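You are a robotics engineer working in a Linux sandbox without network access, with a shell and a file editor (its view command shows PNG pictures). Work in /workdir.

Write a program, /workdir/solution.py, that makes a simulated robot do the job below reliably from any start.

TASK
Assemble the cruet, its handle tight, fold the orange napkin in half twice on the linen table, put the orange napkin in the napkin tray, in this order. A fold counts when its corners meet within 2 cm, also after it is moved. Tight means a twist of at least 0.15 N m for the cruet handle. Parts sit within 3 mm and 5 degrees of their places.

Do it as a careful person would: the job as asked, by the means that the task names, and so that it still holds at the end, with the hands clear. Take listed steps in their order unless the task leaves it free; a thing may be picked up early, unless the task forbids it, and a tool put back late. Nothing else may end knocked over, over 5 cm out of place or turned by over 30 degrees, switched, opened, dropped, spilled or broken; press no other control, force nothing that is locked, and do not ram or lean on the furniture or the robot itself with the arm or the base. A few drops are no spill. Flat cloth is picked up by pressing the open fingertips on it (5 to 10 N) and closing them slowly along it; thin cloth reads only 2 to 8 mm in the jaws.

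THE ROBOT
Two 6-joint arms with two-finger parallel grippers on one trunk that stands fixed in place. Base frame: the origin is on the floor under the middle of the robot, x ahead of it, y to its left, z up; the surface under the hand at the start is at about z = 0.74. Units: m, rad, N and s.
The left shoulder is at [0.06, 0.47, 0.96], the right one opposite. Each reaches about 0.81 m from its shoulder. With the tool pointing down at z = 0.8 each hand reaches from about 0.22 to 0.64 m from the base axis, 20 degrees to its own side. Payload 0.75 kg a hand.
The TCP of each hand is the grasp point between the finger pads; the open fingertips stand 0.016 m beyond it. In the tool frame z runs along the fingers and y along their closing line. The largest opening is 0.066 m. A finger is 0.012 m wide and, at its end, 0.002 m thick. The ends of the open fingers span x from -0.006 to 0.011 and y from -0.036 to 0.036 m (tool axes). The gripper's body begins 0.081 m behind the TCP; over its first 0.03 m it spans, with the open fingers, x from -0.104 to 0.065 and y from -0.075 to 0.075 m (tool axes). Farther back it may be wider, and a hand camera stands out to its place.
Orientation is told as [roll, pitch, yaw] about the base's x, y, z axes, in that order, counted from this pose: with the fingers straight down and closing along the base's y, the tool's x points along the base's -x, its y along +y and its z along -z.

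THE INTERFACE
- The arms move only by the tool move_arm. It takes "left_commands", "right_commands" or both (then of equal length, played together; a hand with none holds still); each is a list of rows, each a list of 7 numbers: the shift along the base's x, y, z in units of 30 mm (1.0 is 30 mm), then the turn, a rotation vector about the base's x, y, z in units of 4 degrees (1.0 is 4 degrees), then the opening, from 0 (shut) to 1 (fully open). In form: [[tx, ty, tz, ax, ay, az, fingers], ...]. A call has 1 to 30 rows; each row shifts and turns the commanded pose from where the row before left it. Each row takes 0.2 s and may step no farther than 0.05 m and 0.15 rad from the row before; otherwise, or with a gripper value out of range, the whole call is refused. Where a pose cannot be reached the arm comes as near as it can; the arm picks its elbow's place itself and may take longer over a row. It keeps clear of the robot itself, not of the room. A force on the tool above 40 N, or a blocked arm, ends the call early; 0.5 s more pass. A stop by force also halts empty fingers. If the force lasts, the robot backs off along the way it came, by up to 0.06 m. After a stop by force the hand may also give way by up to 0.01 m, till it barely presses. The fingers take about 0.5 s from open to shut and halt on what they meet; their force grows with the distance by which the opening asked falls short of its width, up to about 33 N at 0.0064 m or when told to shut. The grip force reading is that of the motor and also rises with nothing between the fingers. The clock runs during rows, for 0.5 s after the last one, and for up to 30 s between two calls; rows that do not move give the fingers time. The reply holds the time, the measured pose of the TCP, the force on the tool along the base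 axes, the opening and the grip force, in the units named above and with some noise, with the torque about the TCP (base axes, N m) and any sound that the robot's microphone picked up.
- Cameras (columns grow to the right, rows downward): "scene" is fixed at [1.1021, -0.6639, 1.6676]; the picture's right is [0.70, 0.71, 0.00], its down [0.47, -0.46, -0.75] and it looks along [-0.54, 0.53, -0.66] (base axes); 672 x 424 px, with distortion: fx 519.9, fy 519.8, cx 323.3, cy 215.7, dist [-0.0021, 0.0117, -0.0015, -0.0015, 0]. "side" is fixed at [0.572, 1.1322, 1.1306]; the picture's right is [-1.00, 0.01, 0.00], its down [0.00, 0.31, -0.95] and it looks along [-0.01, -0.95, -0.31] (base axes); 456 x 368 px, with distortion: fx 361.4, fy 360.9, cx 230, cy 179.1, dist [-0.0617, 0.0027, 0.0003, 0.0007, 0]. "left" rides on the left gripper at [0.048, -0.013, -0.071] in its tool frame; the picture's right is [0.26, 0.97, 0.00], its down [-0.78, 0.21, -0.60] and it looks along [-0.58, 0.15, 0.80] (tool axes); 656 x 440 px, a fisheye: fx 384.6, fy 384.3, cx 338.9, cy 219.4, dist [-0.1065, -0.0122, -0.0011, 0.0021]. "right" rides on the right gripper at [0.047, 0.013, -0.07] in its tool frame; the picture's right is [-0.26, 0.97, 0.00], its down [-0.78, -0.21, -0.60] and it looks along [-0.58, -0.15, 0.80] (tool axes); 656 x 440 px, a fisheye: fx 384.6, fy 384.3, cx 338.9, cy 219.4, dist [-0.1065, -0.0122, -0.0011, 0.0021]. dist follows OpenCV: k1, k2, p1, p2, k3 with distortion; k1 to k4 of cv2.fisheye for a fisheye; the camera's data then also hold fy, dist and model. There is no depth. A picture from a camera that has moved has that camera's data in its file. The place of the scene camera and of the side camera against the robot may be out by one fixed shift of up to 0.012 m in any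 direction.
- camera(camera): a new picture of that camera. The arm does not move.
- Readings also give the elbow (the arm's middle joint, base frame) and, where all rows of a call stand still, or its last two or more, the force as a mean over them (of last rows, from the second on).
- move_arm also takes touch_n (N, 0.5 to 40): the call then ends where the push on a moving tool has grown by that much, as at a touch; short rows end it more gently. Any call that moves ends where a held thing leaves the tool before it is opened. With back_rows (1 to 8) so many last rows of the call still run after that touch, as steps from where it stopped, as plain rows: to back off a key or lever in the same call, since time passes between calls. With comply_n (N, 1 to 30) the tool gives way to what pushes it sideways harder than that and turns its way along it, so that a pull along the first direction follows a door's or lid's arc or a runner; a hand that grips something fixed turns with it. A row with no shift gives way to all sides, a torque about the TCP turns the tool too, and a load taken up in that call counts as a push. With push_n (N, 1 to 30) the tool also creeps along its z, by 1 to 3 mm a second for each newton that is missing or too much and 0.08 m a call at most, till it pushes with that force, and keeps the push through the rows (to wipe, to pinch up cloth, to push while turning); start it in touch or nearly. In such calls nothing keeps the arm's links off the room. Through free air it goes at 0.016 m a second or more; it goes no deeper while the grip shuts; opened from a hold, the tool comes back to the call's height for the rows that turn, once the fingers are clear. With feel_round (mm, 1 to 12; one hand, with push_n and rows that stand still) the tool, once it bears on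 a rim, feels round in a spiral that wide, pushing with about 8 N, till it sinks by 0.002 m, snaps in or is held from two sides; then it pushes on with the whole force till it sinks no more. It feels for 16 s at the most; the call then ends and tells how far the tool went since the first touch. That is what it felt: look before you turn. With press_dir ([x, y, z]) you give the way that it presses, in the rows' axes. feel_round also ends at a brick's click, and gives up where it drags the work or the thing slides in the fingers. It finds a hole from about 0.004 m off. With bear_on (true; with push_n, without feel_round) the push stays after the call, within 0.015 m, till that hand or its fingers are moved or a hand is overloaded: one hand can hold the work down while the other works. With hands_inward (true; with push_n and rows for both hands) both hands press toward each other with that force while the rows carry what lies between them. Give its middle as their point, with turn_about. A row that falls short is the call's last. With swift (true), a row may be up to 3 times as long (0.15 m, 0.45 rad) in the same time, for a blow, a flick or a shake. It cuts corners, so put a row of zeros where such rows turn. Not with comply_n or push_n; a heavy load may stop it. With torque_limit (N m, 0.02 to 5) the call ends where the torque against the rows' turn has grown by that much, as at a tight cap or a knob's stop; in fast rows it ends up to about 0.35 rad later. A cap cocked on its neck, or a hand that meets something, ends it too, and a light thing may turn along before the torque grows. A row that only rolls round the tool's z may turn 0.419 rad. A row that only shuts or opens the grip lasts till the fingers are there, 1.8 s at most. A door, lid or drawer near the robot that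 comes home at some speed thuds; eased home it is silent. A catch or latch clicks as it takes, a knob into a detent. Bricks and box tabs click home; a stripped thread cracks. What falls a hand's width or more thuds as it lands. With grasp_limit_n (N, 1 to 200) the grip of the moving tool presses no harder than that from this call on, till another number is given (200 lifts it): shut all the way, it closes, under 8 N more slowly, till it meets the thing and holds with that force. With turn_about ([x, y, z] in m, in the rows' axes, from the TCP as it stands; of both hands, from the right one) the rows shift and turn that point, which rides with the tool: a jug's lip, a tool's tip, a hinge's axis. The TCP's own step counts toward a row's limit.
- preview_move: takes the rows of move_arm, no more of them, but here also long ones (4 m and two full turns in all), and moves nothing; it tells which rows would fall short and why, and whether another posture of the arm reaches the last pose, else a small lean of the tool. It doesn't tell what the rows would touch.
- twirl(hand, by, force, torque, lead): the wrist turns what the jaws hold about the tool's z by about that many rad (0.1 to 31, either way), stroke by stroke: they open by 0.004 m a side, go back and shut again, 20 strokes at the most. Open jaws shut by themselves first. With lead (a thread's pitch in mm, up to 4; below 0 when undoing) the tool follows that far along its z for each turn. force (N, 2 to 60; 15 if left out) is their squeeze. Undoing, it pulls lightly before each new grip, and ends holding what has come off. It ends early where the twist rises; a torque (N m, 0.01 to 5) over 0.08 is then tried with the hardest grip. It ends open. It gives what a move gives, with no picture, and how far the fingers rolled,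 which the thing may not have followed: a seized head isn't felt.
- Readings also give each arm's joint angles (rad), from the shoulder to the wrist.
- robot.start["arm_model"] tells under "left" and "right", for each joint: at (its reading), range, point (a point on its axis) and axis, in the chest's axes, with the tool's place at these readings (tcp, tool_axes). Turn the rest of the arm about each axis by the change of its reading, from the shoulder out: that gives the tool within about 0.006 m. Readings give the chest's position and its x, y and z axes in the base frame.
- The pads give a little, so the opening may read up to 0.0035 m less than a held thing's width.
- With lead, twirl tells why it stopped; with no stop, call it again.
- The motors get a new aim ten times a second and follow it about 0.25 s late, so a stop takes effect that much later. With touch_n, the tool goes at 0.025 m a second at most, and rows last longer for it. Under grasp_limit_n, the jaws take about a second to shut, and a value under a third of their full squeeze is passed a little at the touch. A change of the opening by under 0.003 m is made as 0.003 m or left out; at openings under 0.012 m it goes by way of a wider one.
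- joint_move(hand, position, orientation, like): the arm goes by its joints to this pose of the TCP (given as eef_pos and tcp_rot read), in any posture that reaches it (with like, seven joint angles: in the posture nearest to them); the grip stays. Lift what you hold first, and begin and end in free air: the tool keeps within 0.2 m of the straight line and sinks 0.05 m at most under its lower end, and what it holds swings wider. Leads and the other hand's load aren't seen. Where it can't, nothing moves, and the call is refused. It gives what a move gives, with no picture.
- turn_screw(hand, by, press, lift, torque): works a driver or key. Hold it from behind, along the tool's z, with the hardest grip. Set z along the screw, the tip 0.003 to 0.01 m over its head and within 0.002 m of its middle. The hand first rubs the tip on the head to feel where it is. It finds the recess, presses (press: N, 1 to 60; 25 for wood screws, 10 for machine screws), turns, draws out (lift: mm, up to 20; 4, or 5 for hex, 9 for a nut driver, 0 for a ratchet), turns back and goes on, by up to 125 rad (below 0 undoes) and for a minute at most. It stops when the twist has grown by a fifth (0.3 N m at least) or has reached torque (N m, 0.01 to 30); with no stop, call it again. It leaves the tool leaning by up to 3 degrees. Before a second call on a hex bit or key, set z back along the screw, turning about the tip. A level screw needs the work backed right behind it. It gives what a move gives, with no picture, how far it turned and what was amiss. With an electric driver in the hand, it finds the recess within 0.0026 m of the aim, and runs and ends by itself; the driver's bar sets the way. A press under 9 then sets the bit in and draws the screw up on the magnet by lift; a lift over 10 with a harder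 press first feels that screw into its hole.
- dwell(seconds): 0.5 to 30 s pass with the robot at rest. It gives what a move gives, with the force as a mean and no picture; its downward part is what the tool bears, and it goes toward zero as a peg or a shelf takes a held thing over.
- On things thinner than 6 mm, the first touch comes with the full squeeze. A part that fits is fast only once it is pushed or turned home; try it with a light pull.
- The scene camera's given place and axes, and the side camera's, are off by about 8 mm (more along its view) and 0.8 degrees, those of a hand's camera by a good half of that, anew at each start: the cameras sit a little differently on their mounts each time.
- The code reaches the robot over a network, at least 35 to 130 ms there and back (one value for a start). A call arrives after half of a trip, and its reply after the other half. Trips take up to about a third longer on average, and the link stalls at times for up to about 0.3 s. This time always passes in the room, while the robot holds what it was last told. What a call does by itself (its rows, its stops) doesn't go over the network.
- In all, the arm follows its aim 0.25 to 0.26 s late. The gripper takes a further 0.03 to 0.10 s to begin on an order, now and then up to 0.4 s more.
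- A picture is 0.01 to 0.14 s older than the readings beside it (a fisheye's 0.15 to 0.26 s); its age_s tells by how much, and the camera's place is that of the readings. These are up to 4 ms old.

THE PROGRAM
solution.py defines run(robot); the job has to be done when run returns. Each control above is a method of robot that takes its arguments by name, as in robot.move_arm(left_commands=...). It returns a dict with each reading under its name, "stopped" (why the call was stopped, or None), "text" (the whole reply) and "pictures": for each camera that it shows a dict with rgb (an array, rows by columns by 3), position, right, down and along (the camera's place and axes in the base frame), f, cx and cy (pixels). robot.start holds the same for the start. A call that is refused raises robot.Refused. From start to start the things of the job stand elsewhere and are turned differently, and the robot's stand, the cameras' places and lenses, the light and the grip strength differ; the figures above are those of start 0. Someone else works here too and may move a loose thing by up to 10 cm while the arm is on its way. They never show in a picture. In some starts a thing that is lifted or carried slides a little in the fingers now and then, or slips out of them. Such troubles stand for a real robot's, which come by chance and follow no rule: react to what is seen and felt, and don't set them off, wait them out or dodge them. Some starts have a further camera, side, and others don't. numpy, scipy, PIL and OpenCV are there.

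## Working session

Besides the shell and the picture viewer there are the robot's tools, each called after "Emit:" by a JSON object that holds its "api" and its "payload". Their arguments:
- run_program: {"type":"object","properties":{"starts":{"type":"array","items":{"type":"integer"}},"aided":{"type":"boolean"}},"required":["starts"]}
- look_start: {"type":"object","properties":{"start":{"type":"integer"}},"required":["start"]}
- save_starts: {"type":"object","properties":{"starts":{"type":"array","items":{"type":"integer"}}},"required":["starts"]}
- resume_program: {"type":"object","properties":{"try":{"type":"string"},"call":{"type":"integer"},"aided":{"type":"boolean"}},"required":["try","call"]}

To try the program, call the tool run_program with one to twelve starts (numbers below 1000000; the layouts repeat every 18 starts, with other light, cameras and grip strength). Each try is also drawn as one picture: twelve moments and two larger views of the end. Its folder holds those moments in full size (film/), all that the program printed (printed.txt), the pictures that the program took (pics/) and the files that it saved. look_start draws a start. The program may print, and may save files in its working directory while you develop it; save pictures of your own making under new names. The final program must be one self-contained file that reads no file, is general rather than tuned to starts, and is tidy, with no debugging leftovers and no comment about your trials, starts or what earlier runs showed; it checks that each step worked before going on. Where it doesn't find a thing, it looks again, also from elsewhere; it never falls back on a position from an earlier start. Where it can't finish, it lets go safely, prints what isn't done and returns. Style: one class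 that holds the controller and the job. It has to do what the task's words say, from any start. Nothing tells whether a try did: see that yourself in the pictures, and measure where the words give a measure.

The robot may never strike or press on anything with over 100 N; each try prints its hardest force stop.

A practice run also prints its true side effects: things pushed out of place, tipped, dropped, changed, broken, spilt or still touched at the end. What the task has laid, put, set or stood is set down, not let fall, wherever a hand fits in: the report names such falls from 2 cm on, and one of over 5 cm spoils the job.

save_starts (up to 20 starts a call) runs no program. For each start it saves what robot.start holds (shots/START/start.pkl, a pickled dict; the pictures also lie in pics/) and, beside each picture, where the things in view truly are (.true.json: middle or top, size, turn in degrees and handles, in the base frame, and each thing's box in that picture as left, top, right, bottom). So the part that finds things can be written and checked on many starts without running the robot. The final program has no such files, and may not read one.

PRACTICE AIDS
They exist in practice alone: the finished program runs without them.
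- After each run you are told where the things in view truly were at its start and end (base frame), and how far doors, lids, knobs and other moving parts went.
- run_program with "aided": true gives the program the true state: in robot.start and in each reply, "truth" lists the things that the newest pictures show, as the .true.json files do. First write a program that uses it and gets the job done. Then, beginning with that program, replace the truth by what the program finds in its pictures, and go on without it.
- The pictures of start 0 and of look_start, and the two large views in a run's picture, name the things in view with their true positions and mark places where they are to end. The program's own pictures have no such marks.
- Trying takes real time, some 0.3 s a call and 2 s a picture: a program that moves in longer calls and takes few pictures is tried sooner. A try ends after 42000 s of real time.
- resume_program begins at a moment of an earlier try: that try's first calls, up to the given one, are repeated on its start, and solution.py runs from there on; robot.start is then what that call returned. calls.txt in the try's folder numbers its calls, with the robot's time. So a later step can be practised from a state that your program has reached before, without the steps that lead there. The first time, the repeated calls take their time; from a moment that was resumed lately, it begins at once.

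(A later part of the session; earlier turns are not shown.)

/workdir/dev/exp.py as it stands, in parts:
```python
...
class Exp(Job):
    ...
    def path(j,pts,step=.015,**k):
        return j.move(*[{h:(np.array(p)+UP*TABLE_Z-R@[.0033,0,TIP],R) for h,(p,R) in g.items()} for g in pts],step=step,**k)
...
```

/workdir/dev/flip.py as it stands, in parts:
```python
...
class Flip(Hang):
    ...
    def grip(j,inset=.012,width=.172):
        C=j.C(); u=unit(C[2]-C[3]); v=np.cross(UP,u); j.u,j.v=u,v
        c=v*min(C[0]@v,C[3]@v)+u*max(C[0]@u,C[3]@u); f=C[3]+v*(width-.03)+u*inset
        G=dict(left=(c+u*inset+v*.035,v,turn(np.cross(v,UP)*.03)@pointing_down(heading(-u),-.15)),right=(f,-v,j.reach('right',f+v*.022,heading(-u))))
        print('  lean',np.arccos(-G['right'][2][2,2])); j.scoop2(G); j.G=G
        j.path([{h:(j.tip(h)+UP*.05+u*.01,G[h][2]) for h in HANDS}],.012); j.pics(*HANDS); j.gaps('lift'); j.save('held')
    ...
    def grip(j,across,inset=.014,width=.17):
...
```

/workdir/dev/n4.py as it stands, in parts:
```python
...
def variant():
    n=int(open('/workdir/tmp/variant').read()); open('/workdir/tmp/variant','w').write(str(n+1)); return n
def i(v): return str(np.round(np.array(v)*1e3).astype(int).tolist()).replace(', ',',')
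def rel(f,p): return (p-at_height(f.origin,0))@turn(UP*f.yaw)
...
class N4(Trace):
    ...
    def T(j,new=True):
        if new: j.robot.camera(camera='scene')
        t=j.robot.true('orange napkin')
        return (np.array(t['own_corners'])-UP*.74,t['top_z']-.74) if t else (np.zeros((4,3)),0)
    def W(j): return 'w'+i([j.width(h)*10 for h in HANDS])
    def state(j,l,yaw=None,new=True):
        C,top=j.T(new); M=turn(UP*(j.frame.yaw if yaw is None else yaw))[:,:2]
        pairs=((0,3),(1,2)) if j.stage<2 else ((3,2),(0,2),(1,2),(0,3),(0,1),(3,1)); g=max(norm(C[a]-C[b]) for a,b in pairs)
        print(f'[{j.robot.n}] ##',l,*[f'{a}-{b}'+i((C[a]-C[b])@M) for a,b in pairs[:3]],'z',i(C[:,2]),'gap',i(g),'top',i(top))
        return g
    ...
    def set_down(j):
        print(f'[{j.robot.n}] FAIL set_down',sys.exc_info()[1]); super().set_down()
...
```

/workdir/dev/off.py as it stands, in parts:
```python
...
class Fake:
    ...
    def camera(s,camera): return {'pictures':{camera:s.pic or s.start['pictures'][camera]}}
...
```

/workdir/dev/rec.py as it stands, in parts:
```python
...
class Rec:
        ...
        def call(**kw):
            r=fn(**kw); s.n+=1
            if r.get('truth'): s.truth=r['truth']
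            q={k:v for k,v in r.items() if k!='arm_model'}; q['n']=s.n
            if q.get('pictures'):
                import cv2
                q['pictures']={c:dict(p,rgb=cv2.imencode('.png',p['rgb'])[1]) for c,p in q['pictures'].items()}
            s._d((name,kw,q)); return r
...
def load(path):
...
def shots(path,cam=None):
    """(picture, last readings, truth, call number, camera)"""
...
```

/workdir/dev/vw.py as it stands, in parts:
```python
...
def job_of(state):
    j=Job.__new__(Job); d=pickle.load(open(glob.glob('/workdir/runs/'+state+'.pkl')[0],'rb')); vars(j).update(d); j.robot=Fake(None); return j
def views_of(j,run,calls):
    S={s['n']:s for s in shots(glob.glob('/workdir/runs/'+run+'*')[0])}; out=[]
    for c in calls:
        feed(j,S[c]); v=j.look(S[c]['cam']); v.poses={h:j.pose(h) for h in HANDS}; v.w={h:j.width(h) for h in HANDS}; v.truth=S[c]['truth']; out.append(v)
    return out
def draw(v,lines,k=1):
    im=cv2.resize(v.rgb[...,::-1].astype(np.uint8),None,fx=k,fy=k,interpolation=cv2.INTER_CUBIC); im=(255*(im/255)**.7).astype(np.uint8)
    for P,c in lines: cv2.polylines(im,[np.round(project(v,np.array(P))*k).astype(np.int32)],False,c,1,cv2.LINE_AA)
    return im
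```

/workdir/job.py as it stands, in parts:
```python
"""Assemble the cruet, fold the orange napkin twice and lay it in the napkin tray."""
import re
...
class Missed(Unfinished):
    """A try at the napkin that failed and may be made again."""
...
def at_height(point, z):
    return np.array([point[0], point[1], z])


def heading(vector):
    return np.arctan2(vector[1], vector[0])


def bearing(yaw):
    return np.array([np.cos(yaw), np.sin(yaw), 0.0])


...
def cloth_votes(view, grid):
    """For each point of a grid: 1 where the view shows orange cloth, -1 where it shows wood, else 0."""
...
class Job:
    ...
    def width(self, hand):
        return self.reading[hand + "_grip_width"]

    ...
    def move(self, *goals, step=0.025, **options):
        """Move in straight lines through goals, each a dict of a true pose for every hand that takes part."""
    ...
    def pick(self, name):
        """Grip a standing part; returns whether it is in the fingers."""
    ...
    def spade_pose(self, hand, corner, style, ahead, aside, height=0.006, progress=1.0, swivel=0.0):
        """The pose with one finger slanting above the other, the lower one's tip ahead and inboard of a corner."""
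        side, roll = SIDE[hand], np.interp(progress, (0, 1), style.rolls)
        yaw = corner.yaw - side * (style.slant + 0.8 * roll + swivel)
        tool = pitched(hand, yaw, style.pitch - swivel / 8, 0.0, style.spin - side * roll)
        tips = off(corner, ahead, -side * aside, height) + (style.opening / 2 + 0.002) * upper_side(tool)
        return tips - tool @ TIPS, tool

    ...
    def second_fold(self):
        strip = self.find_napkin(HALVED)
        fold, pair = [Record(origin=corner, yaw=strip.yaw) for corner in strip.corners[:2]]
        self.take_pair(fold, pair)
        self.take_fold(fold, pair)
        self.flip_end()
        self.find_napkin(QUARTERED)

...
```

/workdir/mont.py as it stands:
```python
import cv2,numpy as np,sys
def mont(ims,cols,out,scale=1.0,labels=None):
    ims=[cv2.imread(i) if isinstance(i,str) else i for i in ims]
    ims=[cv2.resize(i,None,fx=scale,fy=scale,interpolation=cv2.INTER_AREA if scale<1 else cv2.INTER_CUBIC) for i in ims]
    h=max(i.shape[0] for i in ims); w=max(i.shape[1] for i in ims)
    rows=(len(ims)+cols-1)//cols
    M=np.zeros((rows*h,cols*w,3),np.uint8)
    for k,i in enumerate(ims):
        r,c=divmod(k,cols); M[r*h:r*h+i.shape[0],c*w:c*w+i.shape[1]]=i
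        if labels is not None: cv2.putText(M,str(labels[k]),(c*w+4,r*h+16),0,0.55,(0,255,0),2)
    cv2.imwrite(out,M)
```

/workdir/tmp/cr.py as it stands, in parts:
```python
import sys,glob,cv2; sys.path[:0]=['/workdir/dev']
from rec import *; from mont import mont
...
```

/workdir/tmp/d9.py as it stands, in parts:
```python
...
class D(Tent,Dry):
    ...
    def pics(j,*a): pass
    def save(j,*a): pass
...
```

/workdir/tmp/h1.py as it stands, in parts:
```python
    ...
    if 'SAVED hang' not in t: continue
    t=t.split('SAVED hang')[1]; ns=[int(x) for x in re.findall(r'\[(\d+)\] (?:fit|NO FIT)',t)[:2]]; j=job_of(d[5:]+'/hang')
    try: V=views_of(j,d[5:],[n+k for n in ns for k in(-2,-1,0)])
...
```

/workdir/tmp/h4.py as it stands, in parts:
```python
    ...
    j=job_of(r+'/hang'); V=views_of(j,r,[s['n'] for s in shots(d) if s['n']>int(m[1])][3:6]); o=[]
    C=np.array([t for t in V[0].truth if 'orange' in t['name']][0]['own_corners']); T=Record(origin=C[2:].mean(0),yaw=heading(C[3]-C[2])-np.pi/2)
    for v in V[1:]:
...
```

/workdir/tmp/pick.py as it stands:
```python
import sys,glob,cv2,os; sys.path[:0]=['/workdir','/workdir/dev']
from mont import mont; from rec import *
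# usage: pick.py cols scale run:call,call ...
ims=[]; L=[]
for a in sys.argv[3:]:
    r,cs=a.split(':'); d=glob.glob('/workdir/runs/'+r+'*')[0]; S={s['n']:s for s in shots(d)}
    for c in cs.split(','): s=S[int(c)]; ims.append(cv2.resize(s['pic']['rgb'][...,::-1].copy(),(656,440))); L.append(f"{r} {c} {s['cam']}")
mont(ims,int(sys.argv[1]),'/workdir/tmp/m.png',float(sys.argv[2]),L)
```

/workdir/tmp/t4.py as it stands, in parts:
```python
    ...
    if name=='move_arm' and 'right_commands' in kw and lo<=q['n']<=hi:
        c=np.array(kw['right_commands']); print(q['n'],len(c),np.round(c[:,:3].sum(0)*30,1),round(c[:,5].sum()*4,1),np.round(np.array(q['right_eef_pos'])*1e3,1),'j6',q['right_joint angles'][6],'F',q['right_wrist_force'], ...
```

View /workdir/tmp/m.png

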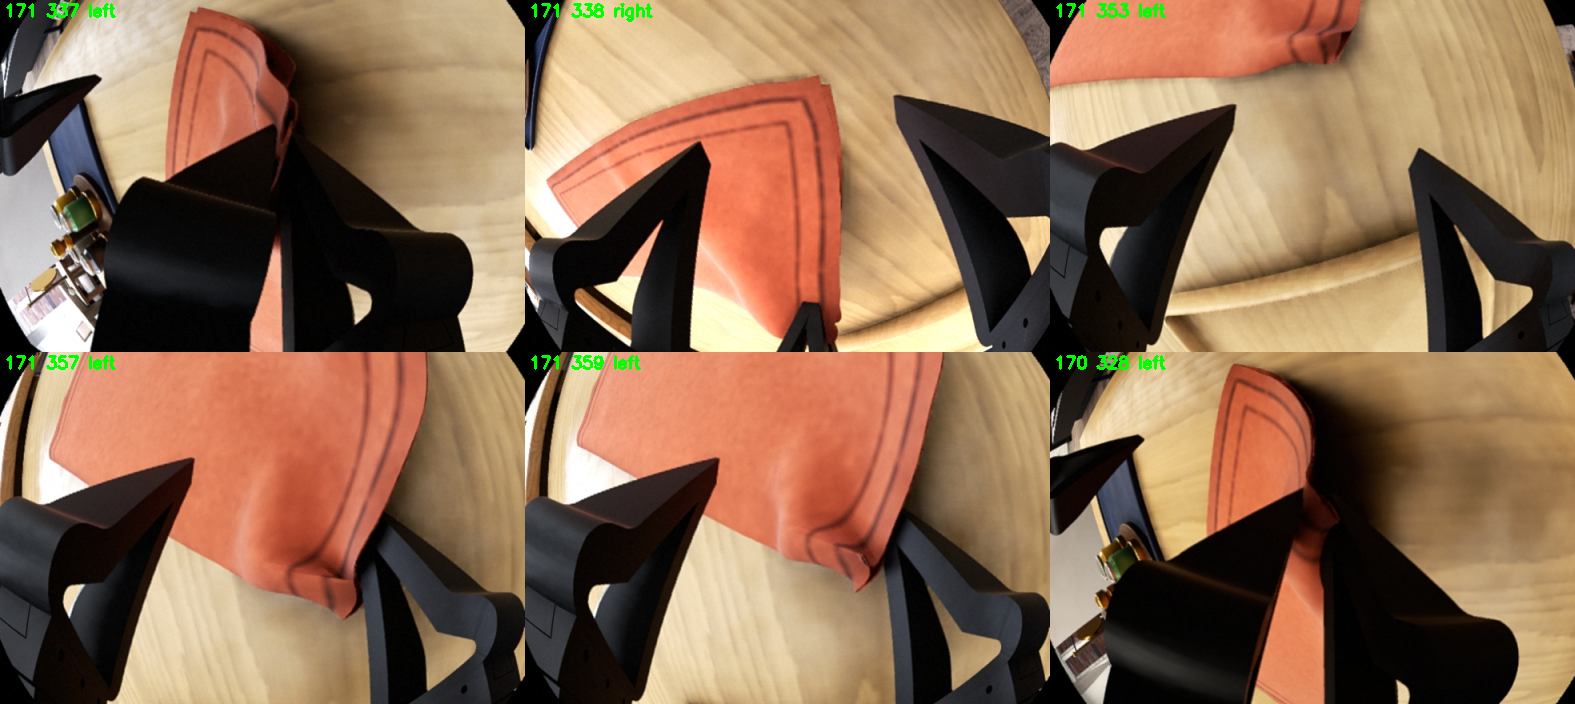

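```bash
cd /workdir && cat > tmp/f2.py <<'E'
import sys,glob,re
for r in sys.argv[1:]:
  for d in sorted(glob.glob(f'/workdir/runs/{r}*')):
    try: L=open(d+'/out.txt').read().split('\n')
    except: continue
    k=[n for n,l in enumerate(L) if '## fold1' in l]
    if not k: continue
    o=[re.sub(r'.*fold1 |z \[.*?\] ','',L[k[0]])]
    for l in L[k[0]:]:
        if '] shut' in l: o.append(re.search(r'w\[.*?\]',l)[0])
        elif '] fit' in l and len(o)<7 and len(o)>1: o.append(' '.join(l.split()[2:6]).replace('moved ',''))
        elif '## fold2' in l: o.append(re.sub(r'.*span (\S+).*gap',r'\1 gap',l)); break
    print(d[-11:].replace('start',''),*o,sep=' | ')
E
python3 tmp/f2.py 142 143 15[0-4]
```

```text
142_19 | 0-3[-12,-7] 1-2[-1,-2] gap 14 top 15 | w[65,403] | 1.10 [-13,2] -150 | w[42,19] | 1.07 [-8,2] 75 | w[23,19] | 0.99 [24,-8] 0 | 0.116 gap 16 top 17
142_21 | 0-3[-6,-5] 1-2[-1,-1] gap 8 top 5 | w[46,398] | 1.08 [-6,-4] -25 | w[24,20] | 1.11 [-6,-6] 100 | w[20,18] | 0.85 [12,-25] -84 | 0.121 gap 7 top 17
142_23 | 0-3[-12,-8] 1-2[1,-7] gap 14 top 15 | w[24,399] | 1.05 [-11,-3] -25 | w[24,21] | 1.12 [-4,1] 100 | w[21,21] | 0.97 [18,-17] -56 | 0.117 gap 4 top 15
142_27 | 0-3[-7,12] 1-2[-18,7] gap 20 top 19 | w[78,400] | 0.90 [5,-9] -125 | w[70,300] | 0.89 [2,5] -125 | w[70,200] | 0.94 [-12,1] 125 | w[78,355] | w[26,500] | w[26,400] | w[26,0] | w[26,500] | w[26,296] | w[26,0] | w[26,0] | w[26,0]
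142_30 | 0-3[-19,-10] 1-2[-5,-6] gap 21 top 15 | w[56,398] | 0.92 [-13,1] -50 | w[54,18] | 0.87 [0,-4] 100 | w[20,18] | 0.93 [21,-27] -56 | 0.136 gap 34 top 19
142_34 | 0-3[-7,-6] 1-2[0,-1] gap 9 top 6 | w[23,395] | 1.14 [-10,3] -100 | w[23,19] | 0.77 [-5,0] 150 | w[19,19] | 1.06 [12,-29] -84 | 0.125 gap 7 top 17
143_18 | 0-3[-6,-6] 1-2[1,0] gap 9 top 7 | w[81,406] | 1.07 [-10,-1] -75 | w[34,20] | 1.08 [-10,-12] 150 | w[22,20] | 0.91 [16,-19] -28 | 0.126 gap 13 top 20
143_20 | 0-3[25,-6] 1-2[30,-2] gap 30 top 5 | w[24,404] | 1.13 [-5,-12] 0 | w[24,16] | 1.04 [-3,-7] 125 | w[20,16] | 0.58 [15,-40] -70 | 0.149 gap 33 top 26
143_22 | 0-3[-4,-6] 1-2[-18,-4] gap 18 top 18 | w[25,403] | 1.08 [-13,2] -100 | w[25,22] | 1.05 [-5,-1] 75 | w[22,22] | 0.92 [22,-21] -42 | 0.125 gap 19 top 20
143_27 | 0-3[8,-20] 1-2[0,14] gap 27 top 21 | w[81,396] | 1.11 [-4,-19] 25 | w[81,19] | 0.76 [-7,-25] 150 | w[19,19] | 0.98 [18,-23] -56 | 0.136 gap 34 top 27
143_30 | 0-3[-6,0] 1-2[1,3] gap 6 top 6 | w[84,404] | 1.10 [-6,-11] 50 | w[82,16] | 0.89 [3,-13] 150 | w[16,16] | 0.98 [38,-4] 14 | 0.122 gap 287 top 30
152_20 | 0-3[-5,-8] 1-2[2,-3] gap 10 top 7
154_20 | 0-3[-7,-7] 1-2[2,-3] gap 10 top 8 | w[32,396] | 1.10 [-5,0] -75 | w[24,16] | 0.99 [2,-8] 75 | w[20,16] | 0.77 [35,7] 14 | 0.112 gap 193 top 29
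154_24 | 0-3[-9,-4] 1-2[3,-2] gap 10 top 9 | w[25,404] | 1.12 [-14,1] -50 | w[25,19] | 1.07 [-6,3] 0 | w[19,19] | 0.92 [16,-19] -56 | 0.129 gap 6 top 18
154_25 | 0-3[-7,-2] 1-2[0,0] gap 7 top 5 | w[34,405] | 1.14 [-5,-7] -25 | w[33,21] | 1.10 [-7,-6] 100 | w[19,19] | 1.04 [20,-18] -56 | 0.122 gap 6 top 21
154_28 | 0-3[-1,-3] 1-2[5,0] gap 5 top 10 | w[19,399] | 1.11 [-10,-15] 75 | w[19,17] | 0.82 [-3,-25] 250 | w[24,17] | 1.00 [39,1] 0 | 0.106 gap 247 top 28
```

```bash
cd /workdir && cat dev/rec.py && cat > tmp/w2.py <<'E'
import sys,glob,re; sys.path[:0]=['/workdir','/workdir/dev']
from rec import *; import numpy as np
for r in sys.argv[1:]:
  for d in sorted(glob.glob(f'/workdir/runs/{r}*')):
    try: T=open(d+'/out.txt').read(); S=dict((a,int(b)) for a,b in re.findall(r'SAVED (\w+) call (\d+)',T))
    except: continue
    if 'held2' not in S or 'two' not in S: continue
    L=load(d); o=[]
    for lo,hi,h in ((S['two']-9,S['two'],'right'),(S['two'],S['hang']+5,'right'),(S['two'],S['hang']+5,'left'),(S['pair']-1,S['held2'],'right'),(S['held2'],S['held2']+8,'left')):
        v=np.array([(e[2][h+'_grip_width']*1e3,e[2][h+'_grasp_force']) for e in L[lo:hi] if h+'_grip_width' in e[2]])
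        o.append('%s %.2f±%.2f (%.0f)'%(h[0],v[:,0].mean(),v[:,0].std(),v[:,1].mean()))
    print(d[-11:].replace('start',''),*o,sep=' | ')
E
python3 tmp/w2.py 142 143 154
```

```text
"""dev-only recorder around robot"""
import pickle, time, numpy as np
class Rec:
    def __init__(s,robot):
        s._r=robot; s.start=robot.start; s.Refused=robot.Refused; s.f=open('log.pkl','wb'); s.n=0
        s.truth=robot.start.get('truth'); s._d(('start',{},robot.start))
    def _d(s,x):
        pickle.dump(x,s.f); s.f.flush()
    def note(s,k,v=None): s._d(('note',{'k':k},v))
    def true(s,name):
        for t in s.truth or []:
            if t['name']==name and 'centre' in t: return t
    def __getattr__(s,name):
        fn=getattr(s._r,name)
        def call(**kw):
            r=fn(**kw); s.n+=1
            if r.get('truth'): s.truth=r['truth']
            q={k:v for k,v in r.items() if k!='arm_model'}; q['n']=s.n
            if q.get('pictures'):
                import cv2
                q['pictures']={c:dict(p,rgb=cv2.imencode('.png',p['rgb'])[1]) for c,p in q['pictures'].items()}
            s._d((name,kw,q)); return r
        return call
def load(path):
    import cv2,glob,os
    if isinstance(path,int): path=glob.glob(f'/workdir/runs/{path:03d}_*')[0]
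    out=[]
    with open(os.path.join(path,'log.pkl'),'rb') as f:
        while True:
            try: x=pickle.load(f)
            except Exception: break
            if x[0]!='note':
                for p in (x[2].get('pictures') or {}).values():
                    if p['rgb'].ndim<3: p['rgb']=cv2.imdecode(p['rgb'],1)
            out.append(x)
    return out
def shots(path,cam=None):
    """(picture, last readings, truth, call number, camera)"""
    last=None; out=[]
    for name,kw,r in load(path):
        if name=='note': continue
        if 't' in r and 'right_eef_pos' in r: last=r
        for c,p in (r.get('pictures') or {}).items():
            if cam is None or c==cam: out.append(dict(pic=p,read=last,truth=r.get('truth'),n=r.get('n',0),cam=c))
    return out
142_19 | r 1.50±0.00 (27) | r 1.50±0.00 (27) | l 1.50±0.00 (27) | r 1.90±0.00 (27) | l 1.90±0.00 (27)
142_21 | r 1.80±0.00 (24) | r 1.50±0.00 (24) | l 1.80±0.00 (24) | r 1.82±0.06 (24) | l 2.00±0.00 (24)
142_23 | r 1.50±0.00 (33) | r 1.46±0.10 (33) | l 1.50±0.00 (33) | r 2.10±0.00 (33) | l 2.10±0.00 (33)
142_30 | r 1.60±0.00 (33) | r 1.47±0.19 (33) | l 1.60±0.00 (33) | r 1.80±0.00 (33) | l 1.80±0.00 (33)
142_34 | r 1.50±0.00 (33) | r 1.50±0.00 (33) | l 1.50±0.00 (33) | r 1.90±0.00 (33) | l 1.90±0.00 (33)
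143_18 | r 1.70±0.00 (33) | r 1.70±0.00 (33) | l 1.70±0.00 (33) | r 2.00±0.00 (33) | l 1.94±0.12 (33)
143_20 | r 1.60±0.00 (33) | r 1.60±0.00 (33) | l 1.60±0.00 (33) | r 1.60±0.00 (33) | l 1.60±0.00 (33)
143_22 | r 1.40±0.00 (26) | r 1.40±0.00 (26) | l 1.40±0.00 (26) | r 2.20±0.00 (26) | l 2.20±0.00 (26)
143_27 | r 1.90±0.00 (33) | r 1.90±0.00 (33) | l 1.90±0.00 (1) | r 1.90±0.00 (33) | l 1.90±0.00 (33)
143_30 | r 1.60±0.00 (33) | r 1.60±0.00 (33) | l 1.60±0.00 (33) | r 1.60±0.00 (33) | l 1.60±0.00 (33)
154_20 | r 1.20±0.00 (33) | r 1.20±0.00 (33) | l 1.24±0.13 (33) | r 1.60±0.00 (33) | l 2.00±0.00 (10)
154_24 | r 1.30±0.00 (32) | r 1.30±0.00 (32) | l 1.60±0.00 (32) | r 1.90±0.00 (32) | l 1.90±0.00 (32)
154_25 | r 1.50±0.00 (33) | r 1.50±0.00 (33) | l 1.60±0.00 (33) | r 1.92±0.06 (33) | l 1.90±0.00 (33)
154_28 | r 1.45±0.05 (30) | r 1.41±0.03 (30) | l 1.70±0.00 (30) | r 1.70±0.00 (30) | l 2.40±0.00 (4)
```

```bash
cd /workdir; A=""; for r in 154_start20 154_start28 143_start30 143_start20 154_start24 154_start25; do n=$(sed -n '/## fold1/,$p' runs/$r/out.txt | grep -m1 margin | sed 's/\[\([0-9]*\)\].*/\1/'); A="$A $r:$n"; done; rm -f tmp/m.png; python3 tmp/pick.py 3 0.8 $A
```

```text
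Traceback (most recent call last):
  File "/workdir/tmp/pick.py", line 7, in <module>
    for c in cs.split(','): s=S[int(c)]; ims.append(cv2.resize(s['pic']['rgb'][...,::-1].copy(),(656,440))); L.append(f"{r} {c} {s['cam']}")
                              ~^^^^^^^^
KeyError: 348
```

View /workdir/tmp/m.png

```text
The path /workdir/tmp/m.png does not exist. Please provide a valid path.
```

```bash
cd /workdir && cat > tmp/pick.py <<'E'
import sys,glob,cv2,os; sys.path[:0]=['/workdir','/workdir/dev']
from mont import mont; from rec import *
# usage: pick.py cols scale run:call[cam letter],.. (latest picture at or before the call)
ims=[]; L=[]
for a in sys.argv[3:]:
    r,cs=a.split(':'); d=glob.glob('/workdir/runs/'+r+'*')[0]; S=shots(d)
    for c in cs.split(','):
        n=int(c.rstrip('lrs')); k=c.lstrip('0123456789'); s=[s for s in S if s['n']<=n and s['cam'].startswith(k)][-1]
        ims.append(cv2.resize(s['pic']['rgb'][...,::-1].copy(),(656,440))); L.append(f"{r} {s['n']} {s['cam']}")
mont(ims,int(sys.argv[1]),'/workdir/tmp/m.png',float(sys.argv[2]),L)
E
A=""; for r in 154_start20 154_start28 143_start30 143_start20 154_start24 154_start25; do n=$(sed -n '/## fold1/,$p' runs/$r/out.txt | grep -m1 margin | sed 's/\[\([0-9]*\)\].*/\1/'); A="$A $r:${n}r"; done; rm -f tmp/m.png; python3 tmp/pick.py 3 0.8 $A
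```

```text
(no output)
```

View /workdir/tmp/m.png

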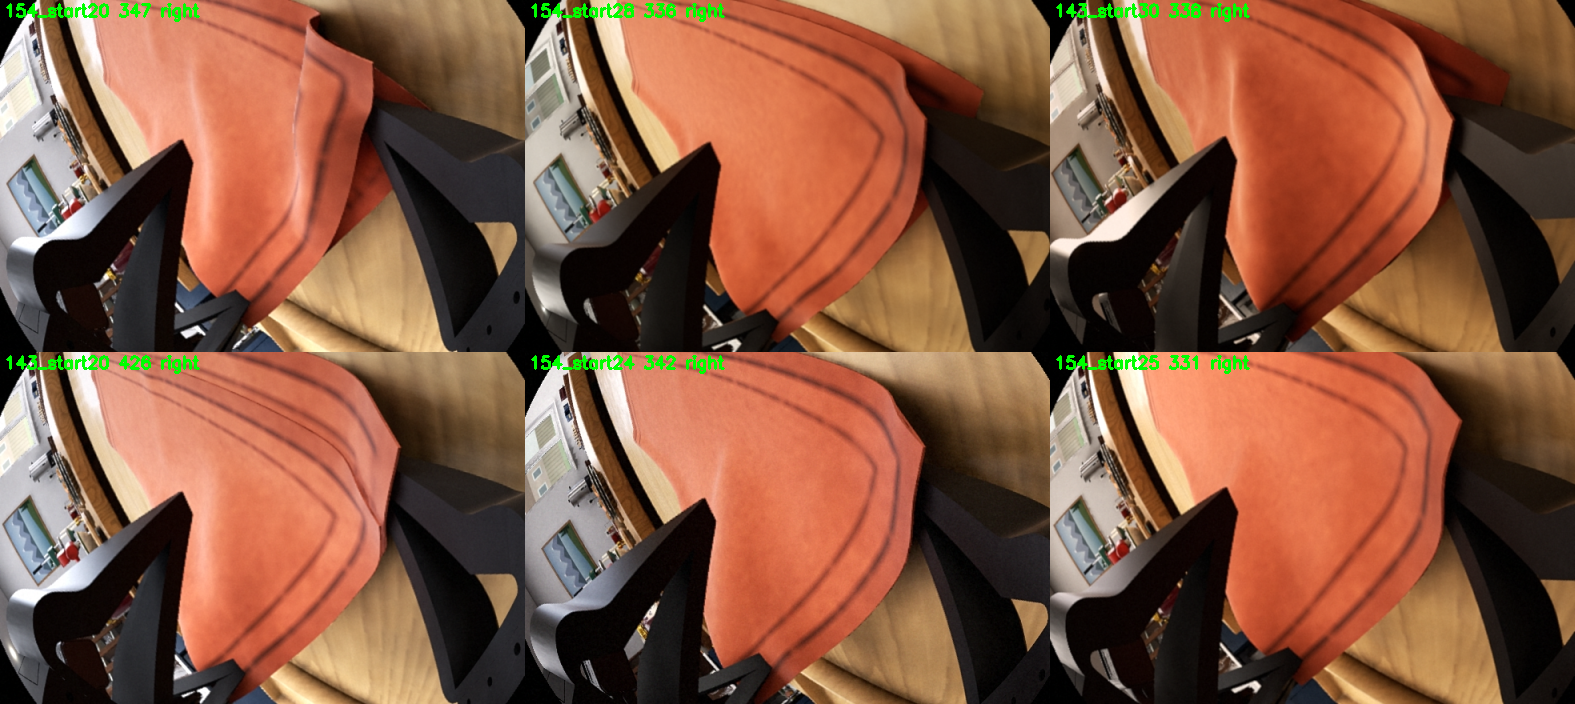

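```bash
cd /workdir; cat dev/vw.py; sed -n '/^def cloth_/,$p' src/40_see.py; grep -n "^def " src/20_geom.py src/40_see.py | cut -d: -f3 | tr '\n' ' '
```

```text
"""views of a recorded run"""
from off import *
import glob,pickle
def job_of(state):
    j=Job.__new__(Job); d=pickle.load(open(glob.glob('/workdir/runs/'+state+'.pkl')[0],'rb')); vars(j).update(d); j.robot=Fake(None); return j
def views_of(j,run,calls):
    S={s['n']:s for s in shots(glob.glob('/workdir/runs/'+run+'*')[0])}; out=[]
    for c in calls:
        feed(j,S[c]); v=j.look(S[c]['cam']); v.poses={h:j.pose(h) for h in HANDS}; v.w={h:j.width(h) for h in HANDS}; v.truth=S[c]['truth']; out.append(v)
    return out
def draw(v,lines,k=1):
    im=cv2.resize(v.rgb[...,::-1].astype(np.uint8),None,fx=k,fy=k,interpolation=cv2.INTER_CUBIC); im=(255*(im/255)**.7).astype(np.uint8)
    for P,c in lines: cv2.polylines(im,[np.round(project(v,np.array(P))*k).astype(np.int32)],False,c,1,cv2.LINE_AA)
    return im
def turn(vector) def turn_vector(matrix) def norm(vector) def unit(vector) def at_height(point, z) def heading(vector) def bearing(yaw) def pointing_down(yaw, lean=0.0) def pitched(hand, yaw, pitch, lean=0.0, spin=0.0) def upper_side(tool) def off(frame, ahead, left=0.0, height=CLOTH_Z - TABLE_Z) def viewpoint(target, height, yaw, back) def forward(chain, angles) def overreach(chain, pose, stretch) def inverse(chain, pose, angles) def with_errors(chain, errors) def joint_lead(chain, angles, senses) def between(start, end, count) def project(view, points) def sample(image, pixels) def level_grid(centre, half, step) def unhidden(points, eye, solids) def outline(shape, eye) def edge_normals(view, points, tangents) def find_edges(image, pixels, normals, reach, weights=None) def fit_shape(view, shape, pose, spread,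 slack, others=(), prior=None) def circle_score(view, grid, radius, width) def peaks(score, count) def hsv(rgb) def coloured(rgb, colour) def parting_hue(view) def cloth_votes(view, grid) def largest_patch(mask) def cloth_corner(view, near, inward, radius) def cloth_slopes(view, grid) def fit_edges(views, frame, path, radius, swing) def inward_ways(corners, index) def cloth_outline(views, facing) def nearest_quarter(yaw, facing) def square_rim(views, near) 
```

```bash
cd /workdir && sed -n '/^def parting_hue/,/^def square_rim/p' src/20_geom.py; sed -n '/^def pitched/,/^def viewpoint/p' src/20_geom.py
```

```text
def parting_hue(view):
    """A hue between those that the napkin and the table have in this camera's colours."""
    hue, saturation, value = hsv(view.rgb[::4, ::4])
    cloth, wood = [np.median(np.r_[hue[(hue > low) & (hue < high) & (saturation > least) & (value > 0.4)], [usual] * 50])
                   for low, usual, high, least in ((5, 16, 25, 0.5), (27, 38, 70, 0.25))]
    return 0.35 * cloth + 0.65 * wood


def cloth_votes(view, grid):
    """For each point of a grid: 1 where the view shows orange cloth, -1 where it shows wood, else 0."""
    pixels = project(view, grid)
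    rgb = sample(cv2.GaussianBlur(view.rgb, (0, 0), 0.8), pixels)
    hue, saturation, value = hsv(rgb)
    exposure = rgb[..., 0] / max(222.0, np.percentile(view.rgb[..., 0], 99.5))
    limit = np.minimum(np.interp(exposure, [0.3, 0.55, 0.9, 0.96, 1.0], [20, 22.5, 27, 29.5, 35]), parting_hue(view))
    cloth = (hue > 3) & (hue < limit) & (saturation > 0.42) & (value > 0.2)
    wood = (hue >= limit) & (hue < 70) & (value > 0.2)
    return (cloth.astype(np.float32) - wood) * (sample(view.free, pixels) > 0.99)


def largest_patch(mask):
    """The largest connected patch of a mask, with its holes filled."""
    mask = cv2.morphologyEx(mask.astype(np.uint8), cv2.MORPH_CLOSE, np.ones((3, 3)))
    mask = cv2.morphologyEx(mask, cv2.MORPH_OPEN, np.ones((3, 3)))
    contours = cv2.findContours(mask, cv2.RETR_EXTERNAL, cv2.CHAIN_APPROX_NONE)[0]
    patch = np.zeros_like(mask)
    if contours:
        cv2.drawContours(patch, [max(contours, key=cv2.contourArea)], 0, 1, -1)
    return patch


def cloth_corner(view, near, inward, radius):
    """The cloth's corner within radius of near, where two edges leave in about the two inward directions, or None."""
    grid = level_grid(near, radius + 0.06, 0.001)
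    patch = largest_patch(cloth_votes(view, grid) > 0)
    open_view = cv2.erode(sample(view.free, project(view, grid)), np.ones((7, 7)), borderValue=0) > 0.99
    rim = grid[(cv2.morphologyEx(patch, cv2.MORPH_GRADIENT, np.ones((3, 3))) > 0) & open_view][:, :2]
    close = rim[norm(rim - near[:2]) < radius]
    if len(close) < 20:
        return None
    ways = np.array(inward)[:, :2]
    corner = close[(close @ ways.sum(0)).argmin()]
    for band in (0.35, 0.15, 0.1):
        normals, levels = [], []
        for index, way in enumerate(ways):
            along, across = (rim - corner) @ way, (rim - corner) @ [-way[1], way[0]]
            edge = rim[(along > 0.004) & (along < 0.06) & (np.abs(across) < 0.002 + band * along)]
            if len(edge) < 12:
                return None
            if np.ptp(edge @ way) > 0.025:
                line = np.linalg.svd(edge - edge.mean(0), full_matrices=False)[2][0]
                ways[index] = line * np.sign(line @ way)
            normals.append(np.array([-way[1], way[0]]))
            levels.append(normals[-1] @ edge.mean(0))
        if abs(ways[0] @ ways[1]) > 0.5:
            return None
        corner = np.linalg.solve(normals, levels)
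    return at_height(corner, near[2])


def cloth_slopes(view, grid):
    """On a grid, vectors up to 1 long that point from wood into cloth where the view shows the two meet."""
    votes = cloth_votes(view, grid)
    cloth, wood = [cv2.GaussianBlur(np.float32(votes * sign > 0), (0, 0), 2) for sign in (1, -1)]
    return unit(np.stack(np.gradient(cloth - wood), -1)) * 4 * (cloth * wood)[..., None]


def fit_edges(views, frame, path, radius, swing):
    """Shift and turn a frame until a path in it has the cloth on its left and wood on its right; None if it hasn't."""
    step, best, path = 0.0015, NO_MATCH, np.array(path)
    runs = [np.linspace(start, end, int(norm(end - start) / 0.005) + 1)[1:-1] for start, end in zip(path, path[1:])]
    points = np.vstack(runs)
    normals = np.vstack([np.tile(unit(run[1] - run[0]) @ [[0, 1], [-1, 0]], (len(run), 1)) for run in runs])
    grid = level_grid(at_height(frame.origin, CLOTH_Z), step * np.ceil((radius + norm(path).max()) / step + 2), step)
    slopes = sum(cloth_slopes(view, grid) * (0.3 / (0.1 + norm(grid - view.place)))[..., None] for view in views)
    shifts = level_grid(np.zeros(3), step * round(radius / step), step)
    for yaw in frame.yaw + np.linspace(-swing, swing, 41):
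        spin = turn(UP * yaw)[:2, :2]
        cells = np.round(points @ spin.T / step).astype(int) + (len(grid) - len(shifts)) // 2
        merits = np.mean([slopes[x:x + len(shifts), y:y + len(shifts)] @ normal
                          for (x, y), normal in zip(cells, normals @ spin.T)], 0) - 0.3 * norm(shifts)
        if merits.max() > best.merit:
            best = Record(merit=merits.max(), yaw=yaw, origin=frame.origin + shifts.reshape(-1, 3)[merits.argmax()])
    return best if best.merit > 0.25 else None


def inward_ways(corners, index):
    return unit(corners[[index - 1, (index + 1) % 4]] - corners[index])


def cloth_outline(views, facing):
    """The cloth's points, area, turn and corners (near left, near right, far right, far left), or None."""
    grid = level_grid(np.array([0.5, 0.05, CLOTH_Z]), 0.45, 0.002)
    votes = sum(cloth_votes(view, grid) / norm(grid - view.place) ** 3 for view in views)
    points = grid[largest_patch(votes > 0) > 0]
    if len(points) < 2000:
        return None
    yaw = nearest_quarter(np.radians(cv2.minAreaRect(np.float32(points[:, :2] * 1000))[2]), facing)
    diagonals = np.array([[-1, 1, 0], [-1, -1, 0], [1, -1, 0], [1, 1, 0]]) @ turn(UP * yaw).T
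    return Record(points=points, area=len(points) * 0.002 ** 2, yaw=yaw, corners=points[(points @ diagonals.T).argmax(0)],
                  size=np.ptp(points @ turn(UP * yaw), axis=0)[:2])


def nearest_quarter(yaw, facing):
    """Of a square's four directions, the one nearest to facing."""
    return facing + (yaw - facing + np.pi / 4) % (np.pi / 2) - np.pi / 4


def square_rim(views, near):
def pitched(hand, yaw, pitch, lean=0.0, spin=0.0):
    """Tool axes that close along yaw, with the fingers pitched that way and leaning toward the other hand.

    The camera faces the other hand too, unless the tool is spun about the fingers."""
    return turn(-pitch * bearing(yaw + np.pi / 2)) @ pointing_down(yaw - SIDE[hand] * np.pi / 2, lean) @ turn(spin * UP)


def upper_side(tool):
    """The way from the lower finger to the upper one."""
    return tool[:, 1] * np.sign(tool[2, 1])


def off(frame, ahead, left=0.0, height=CLOTH_Z - TABLE_Z):
    """The point so far ahead and to the left of a frame's origin, at a height over the table."""
    return at_height(frame.origin + turn(UP * frame.yaw) @ [ahead, left, 0], TABLE_Z + height)


def viewpoint(target, height, yaw, back):
```

```bash
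cd /workdir && cat > tmp/f1.py <<'E'
import sys,re; sys.path[:0]=['/workdir','/workdir/dev']
from vw import *; from mont import mont
ims=[];lab=[]
for r in sys.argv[1:]:
  for d in sorted(glob.glob(f'/workdir/runs/{r}*')):
    try: T=open(d+'/out.txt').read()
    except: continue
    if '## fold1' not in T: continue
    pre=T[:T.index('## fold1')]; n=int(re.findall(r'\[(\d+)\] (?:fit|NO FIT)',pre)[-1]); name=d.split('/')[-1]
    j=job_of(name+'/fold1'); V=views_of(j,name,[n-2,n-1,n])
    C=np.array([t for t in V[0].truth if t['name']=='orange napkin'][0]['own_corners'])
    hem=Record(origin=at_height((C[2]+C[3])/2,CLOTH_Z),yaw=heading(C[3]-C[2])-np.pi/2)
    o=[]
    for v in V:
        A=np.arange(.13,.23,.001); row=[]
        for y in (.17,.14,.1,0,-.1,-.14,-.17):
            vt=cloth_votes(v,np.array([[off(hem,a,y,.004) for a in A]]))[0]; k=np.flatnonzero(vt>0)
            row.append('%3d'%(A[k[-1]]*1e3) if len(k) and k[-1]+3<len(A) and vt[k[-1]+2]<0 else '  .')
        o.append(v.camera[0]+':'+' '.join(row))
    print(name[-11:].replace('start',''),re.search(r'fold1 (.*?) z.*(top \d+)',T).groups(),*o[1:],sep=' ')
    for v in V[1:]: ims.append(draw(v,[([off(hem,.177,y) for y in np.linspace(-.177,.177,30)],(255,0,0))])); lab.append(name)
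mont(ims[:8],4,'/workdir/tmp/m.png',.6,lab[:8])
E
rm -f tmp/m.png; python3 tmp/f1.py 143_start20 142_start19 154_start25 142_start30 142_start2 142_start34 143_start18 143_start22 143_start3 152 154_start20 154_start24 154_start28
```

```text
143_20 ('0-3[25,-6] 1-2[30,-2]', 'top 5') l:187 187 187   .   .   .   . r:  .   .   .   . 186 188 191
142_19 ('0-3[-12,-7] 1-2[-1,-2]', 'top 15') l:174 176 178   .   .   .   . r:  .   .   .   . 177 177 177
154_25 ('0-3[-7,-2] 1-2[0,0]', 'top 5') l:199 198 198   .   .   .   . r:  .   .   .   . 189 188 187
142_30 ('0-3[-19,-10] 1-2[-5,-6]', 'top 15') l:184 178 178   .   .   .   . r:  .   .   .   . 197 206 207
142_21 ('0-3[-6,-5] 1-2[-1,-1]', 'top 5') l:177 180 186   .   .   .   . r:  .   .   .   . 194 195 195
142_23 ('0-3[-12,-8] 1-2[1,-7]', 'top 15') l:188 191 195   .   .   .   . r:  .   .   .   . 200 198 196
142_27 ('0-3[-7,12] 1-2[-18,7]', 'top 19') l:181 177 171   .   .   .   . r:  .   .   .   . 180 177 175
142_34 ('0-3[-7,-6] 1-2[0,-1]', 'top 6') l:177 180 185   .   .   .   . r:  .   .   .   . 201 202 203
143_18 ('0-3[-6,-6] 1-2[1,0]', 'top 7') l:194 194   .   .   .   .   . r:  .   .   .   . 168 166 165
143_22 ('0-3[-4,-6] 1-2[-18,-4]', 'top 18') l:  . 192 190   .   .   .   . r:  .   .   .   . 169 165 165
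143_30 ('0-3[-6,0] 1-2[1,3]', 'top 6') l:194 194 194   .   .   .   . r:  .   .   .   . 177 174 174Traceback (most recent call last):
  File "/workdir/tmp/f1.py", line 10, in <module>
    j=job_of(name+'/fold1'); V=views_of(j,name,[n-2,n-1,n])
  File "/workdir/dev/vw.py", line 5, in job_of
    j=Job.__new__(Job); d=pickle.load(open(glob.glob('/workdir/runs/'+state+'.pkl')[0],'rb')); vars(j).update(d); j.robot=Fake(None); return j
                                           ~~~~~~~~~~~~~~~~~~~~~~~~~~~~~~~~~~~~~~~~^^^
IndexError: list index out of range
```

View /workdir/tmp/m.png

```text
The path /workdir/tmp/m.png does not exist. Please provide a valid path.
```

```bash
cd /workdir && rm -f tmp/m.png; python3 tmp/f1.py 143_start20 142_start19 154_start25 142_start30 154_start20 154_start24 154_start28 | tail -3; grep -B8 "## fold1" runs/143_start20/out.txt runs/154_start20/out.txt runs/142_start30/out.txt -h | cut -c1-170
```

```text
154_20 ('0-3[-7,-7] 1-2[2,-3]', 'top 8') l:197 199   .   .   .   .   . r:  .   .   .   . 210 210 211
154_24 ('0-3[-9,-4] 1-2[3,-2]', 'top 9') l:199 199 199   .   .   .   . r:  .   .   .   . 203 204 204
154_28 ('0-3[-1,-3] 1-2[5,0]', 'top 10') l:198 197 195   .   .   .   . r:132   .   .   . 207 208 209
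  !! [389] bread plate (1050.0 -45.0 824.0) -> (1050.0 -45.0 809.0) 0.0 tilt 0
  !! [389] bread plate (1050.0 -45.0 809.0) -> (1050.0 -45.0 824.0) 0.0 tilt 0
  !! [390] bread plate (1050.0 -45.0 824.0) -> (1050.0 -45.0 809.0) 0.0 tilt 0
  !! [390] bread plate (1050.0 -45.0 809.0) -> (1050.0 -45.0 824.0) 0.0 tilt 0
  !! [391] bread plate (1050.0 -45.0 824.0) -> (1050.0 -45.0 809.0) 0.0 tilt 0
  !! [391] bread plate (1050.0 -45.0 809.0) -> (1050.0 -45.0 824.0) 0.0 tilt 0
[391] fit 0.53 moved [-5,-3] 24 true 3[-3,2] 2[-5,1]
[393] drop w[16,16] r 1[14,7,-29] at[27,-167,13] l 0[12,-5,-35] at[23,150,15] 
[396] ## fold1 0-3[25,-6] 1-2[30,-2] z [2,1,1,1] gap 30 top 5
--
  !! [309] bread plate (1050.0 -45.0 824.0) -> (1050.0 -45.0 809.0) 0.0 tilt 0
  !! [309] bread plate (1050.0 -45.0 809.0) -> (1050.0 -45.0 824.0) 0.0 tilt 0
  !! [310] bread plate (1050.0 -45.0 824.0) -> (1050.0 -45.0 809.0) 0.0 tilt 0
  !! [310] bread plate (1050.0 -45.0 809.0) -> (1050.0 -45.0 824.0) 0.0 tilt 0
  !! [311] bread plate (1050.0 -45.0 824.0) -> (1050.0 -45.0 809.0) 0.0 tilt 0
  !! [311] bread plate (1050.0 -45.0 809.0) -> (1050.0 -45.0 824.0) 0.0 tilt 0
[311] fit 0.59 moved [1,-5] 0 true 3[-6,-2] 2[-4,0]
[313] drop w[12,12] r 1[19,8,-31] at[27,-162,12] l 0[9,-8,-30] at[23,151,14] 
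[316] ## fold1 0-3[-7,-7] 1-2[2,-3] z [1,1,1,1] gap 10 top 8
--
  !! [300] bread plate (1050.0 -45.0 824.0) -> (1050.0 -45.0 809.0) 0.0 tilt 0
  !! [300] bread plate (1050.0 -45.0 809.0) -> (1050.0 -45.0 824.0) 0.0 tilt 0
  !! [301] bread plate (1050.0 -45.0 824.0) -> (1050.0 -45.0 809.0) 0.0 tilt 0
  !! [301] bread plate (1050.0 -45.0 809.0) -> (1050.0 -45.0 824.0) 0.0 tilt 0
  !! [302] bread plate (1050.0 -45.0 824.0) -> (1050.0 -45.0 809.0) 0.0 tilt 0
  !! [302] bread plate (1050.0 -45.0 809.0) -> (1050.0 -45.0 824.0) 0.0 tilt 0
[302] fit 0.43 moved [-1,18] -127 true 3[2,-1] 2[1,0]
[304] drop w[16,12] r 1[17,0,-31] at[22,-165,12] l 0[11,1,-33] at[24,149,15] 
[307] ## fold1 0-3[-19,-10] 1-2[-5,-6] z [1,1,1,1] gap 21 top 15
```

View /workdir/tmp/m.png

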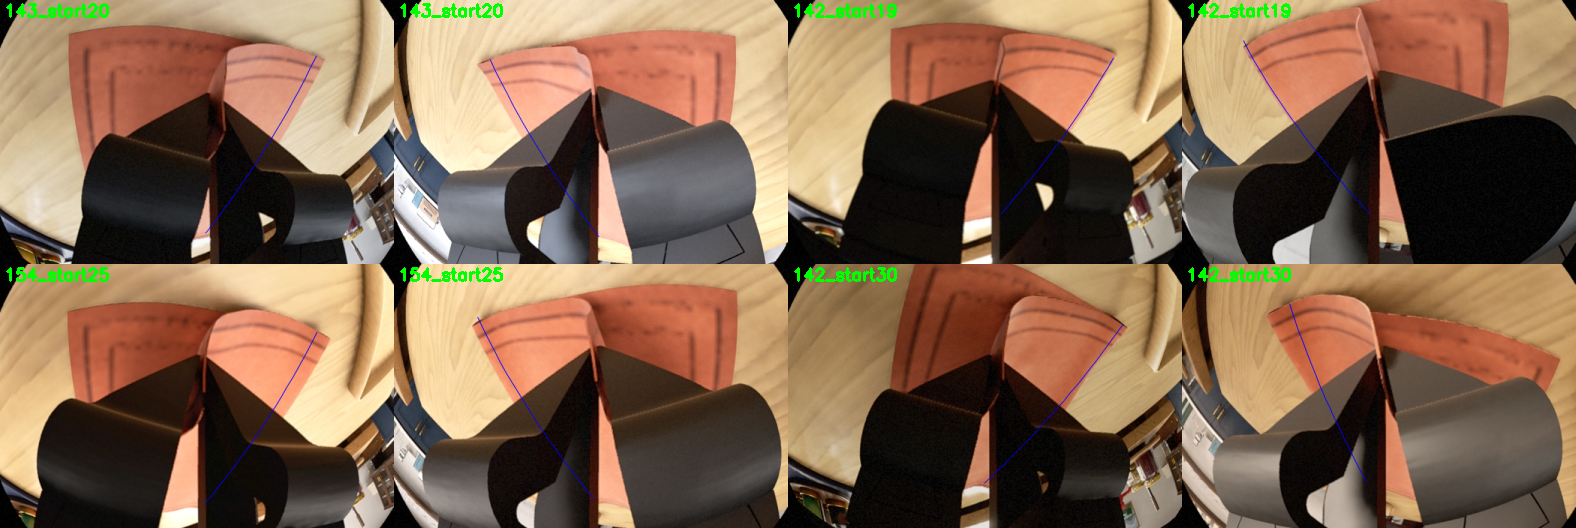

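```bash
cd /workdir; cat > solution.py <<'E'
import sys; sys.path[:0]=['/workdir/dev']
from n4 import *
class X(N4):
    depth=.048; tilts=(-.015,.025)
    def scoop(j,h,spot,yaw,t): super().scoop(h,spot+(.056-j.depth)*bearing(yaw+np.pi/2),yaw,j.tilts)
    def slip_under(j,h,c,style,entry):
        j.arms[h].opening=style.opening
        G=[{h:j.spade_pose(h,c,style,*p)} for p in ((-0.02, entry - 0.008, 0.035, 0), (-0.022, entry, style.height, 0), (0.018, entry, style.height, 0),(0.018, max(entry - 0.04, style.grip[1]), 0.006, 0.67), style.grip)]
        j.corner=c; j.entry=entry; j.save(f'e{j.robot.n}')
        for g,s in ((G[:2],.025),(G[2:3],.01),(G[3:],.01)):
            j.move(*g,step=s); j.pics('left','right'); print(j.robot.n,h,j.W(),i(entry),*[i(x) for x in rel(c,j.T(False)[0])[[0,3]]])
        raise Missed('test')
def run(robot):
    j=X(robot,['154_start28/fold1','154_start20/fold1'][variant()]); j.stage=1
    for j.depth,j.tilts in ((.048,(-.015,.025)),(.048,(.02,.04)),(.056,(.02,.02))):
        try: j.second_fold()
        except Missed: j.set_down(); j.state('after')
E
echo 0 > tmp/variant
```

```text
(no output)
```

Emit:
{"api": "resume_program", "payload": {"try": "154_start28", "call": 306, "aided": true}}

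```text
start 28: the program ran to its end; ended at 661 s after 104 calls; force stops 0; side effects: none; picture: runs/172_start28/film.png
truly, at the start (base frame, m): salt pot middle [0.355, -0.272, 0.775], turned -90.0 degrees; pepper pot middle [0.355, -0.342, 0.775], turned -90.0 degrees; oregano pot middle [0.433, -0.45, 0.775], turned -90.0 degrees; mustard pot middle [0.352, -0.418, 0.775], turned -90.0 degrees; cruet column middle [0.5, -0.45, 0.771], turned -90.0 degrees; cruet handle middle [0.55, -0.42, 0.764], turned -90.0 degrees; orange napkin middle [0.39, -0.033, 0.741], its own corners [[0.222, 0.154, 0.741], [0.206, -0.201, 0.741], [0.557, -0.216, 0.741], [0.573, 0.13, 0.741]], 98% lying open; linen table top [0.545, -0.02, 0.74], turned -90.0 degrees; napkin tray top [0.445, 0.32, 0.745], turned -90.0 degrees; cruet tray middle [0.445, -0.36, 0.746], turned -90.0 degrees; cruet stand middle [0.489, -0.324, 0.783], turned -90.0 degrees; napkin tray middle [0.445, 0.32, 0.755], turned -90.0 degrees
truly, at the end (base frame, m): salt pot middle [0.523, -0.352, 0.787], turned -149.0 degrees; pepper pot middle [0.522, -0.286, 0.787], turned -110.0 degrees; oregano pot middle [0.456, -0.287, 0.787], turned -104.0 degrees; mustard pot middle [0.458, -0.353, 0.787], turned -65.0 degrees; cruet column middle [0.49, -0.32, 0.783], turned -97.0 degrees; cruet handle middle [0.49, -0.32, 0.831], turned -55.0 degrees; orange napkin middle [0.496, -0.067, 0.743], its own corners [[0.305, -0.051, 0.742], [0.619, -0.217, 0.742], [0.618, -0.224, 0.741], [0.306, -0.049, 0.741]], 47% lying open; linen table top [0.545, -0.02, 0.74], turned -90.0 degrees; napkin tray top [0.445, 0.32, 0.745], turned -90.0 degrees; napkin tray middle [0.445, 0.32, 0.755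], turned -90.0 degrees; cruet stand middle [0.49, -0.32, 0.783], turned -89.0 degrees; cruet tray middle [0.447, -0.359, 0.746], turned -90.0 degrees
```

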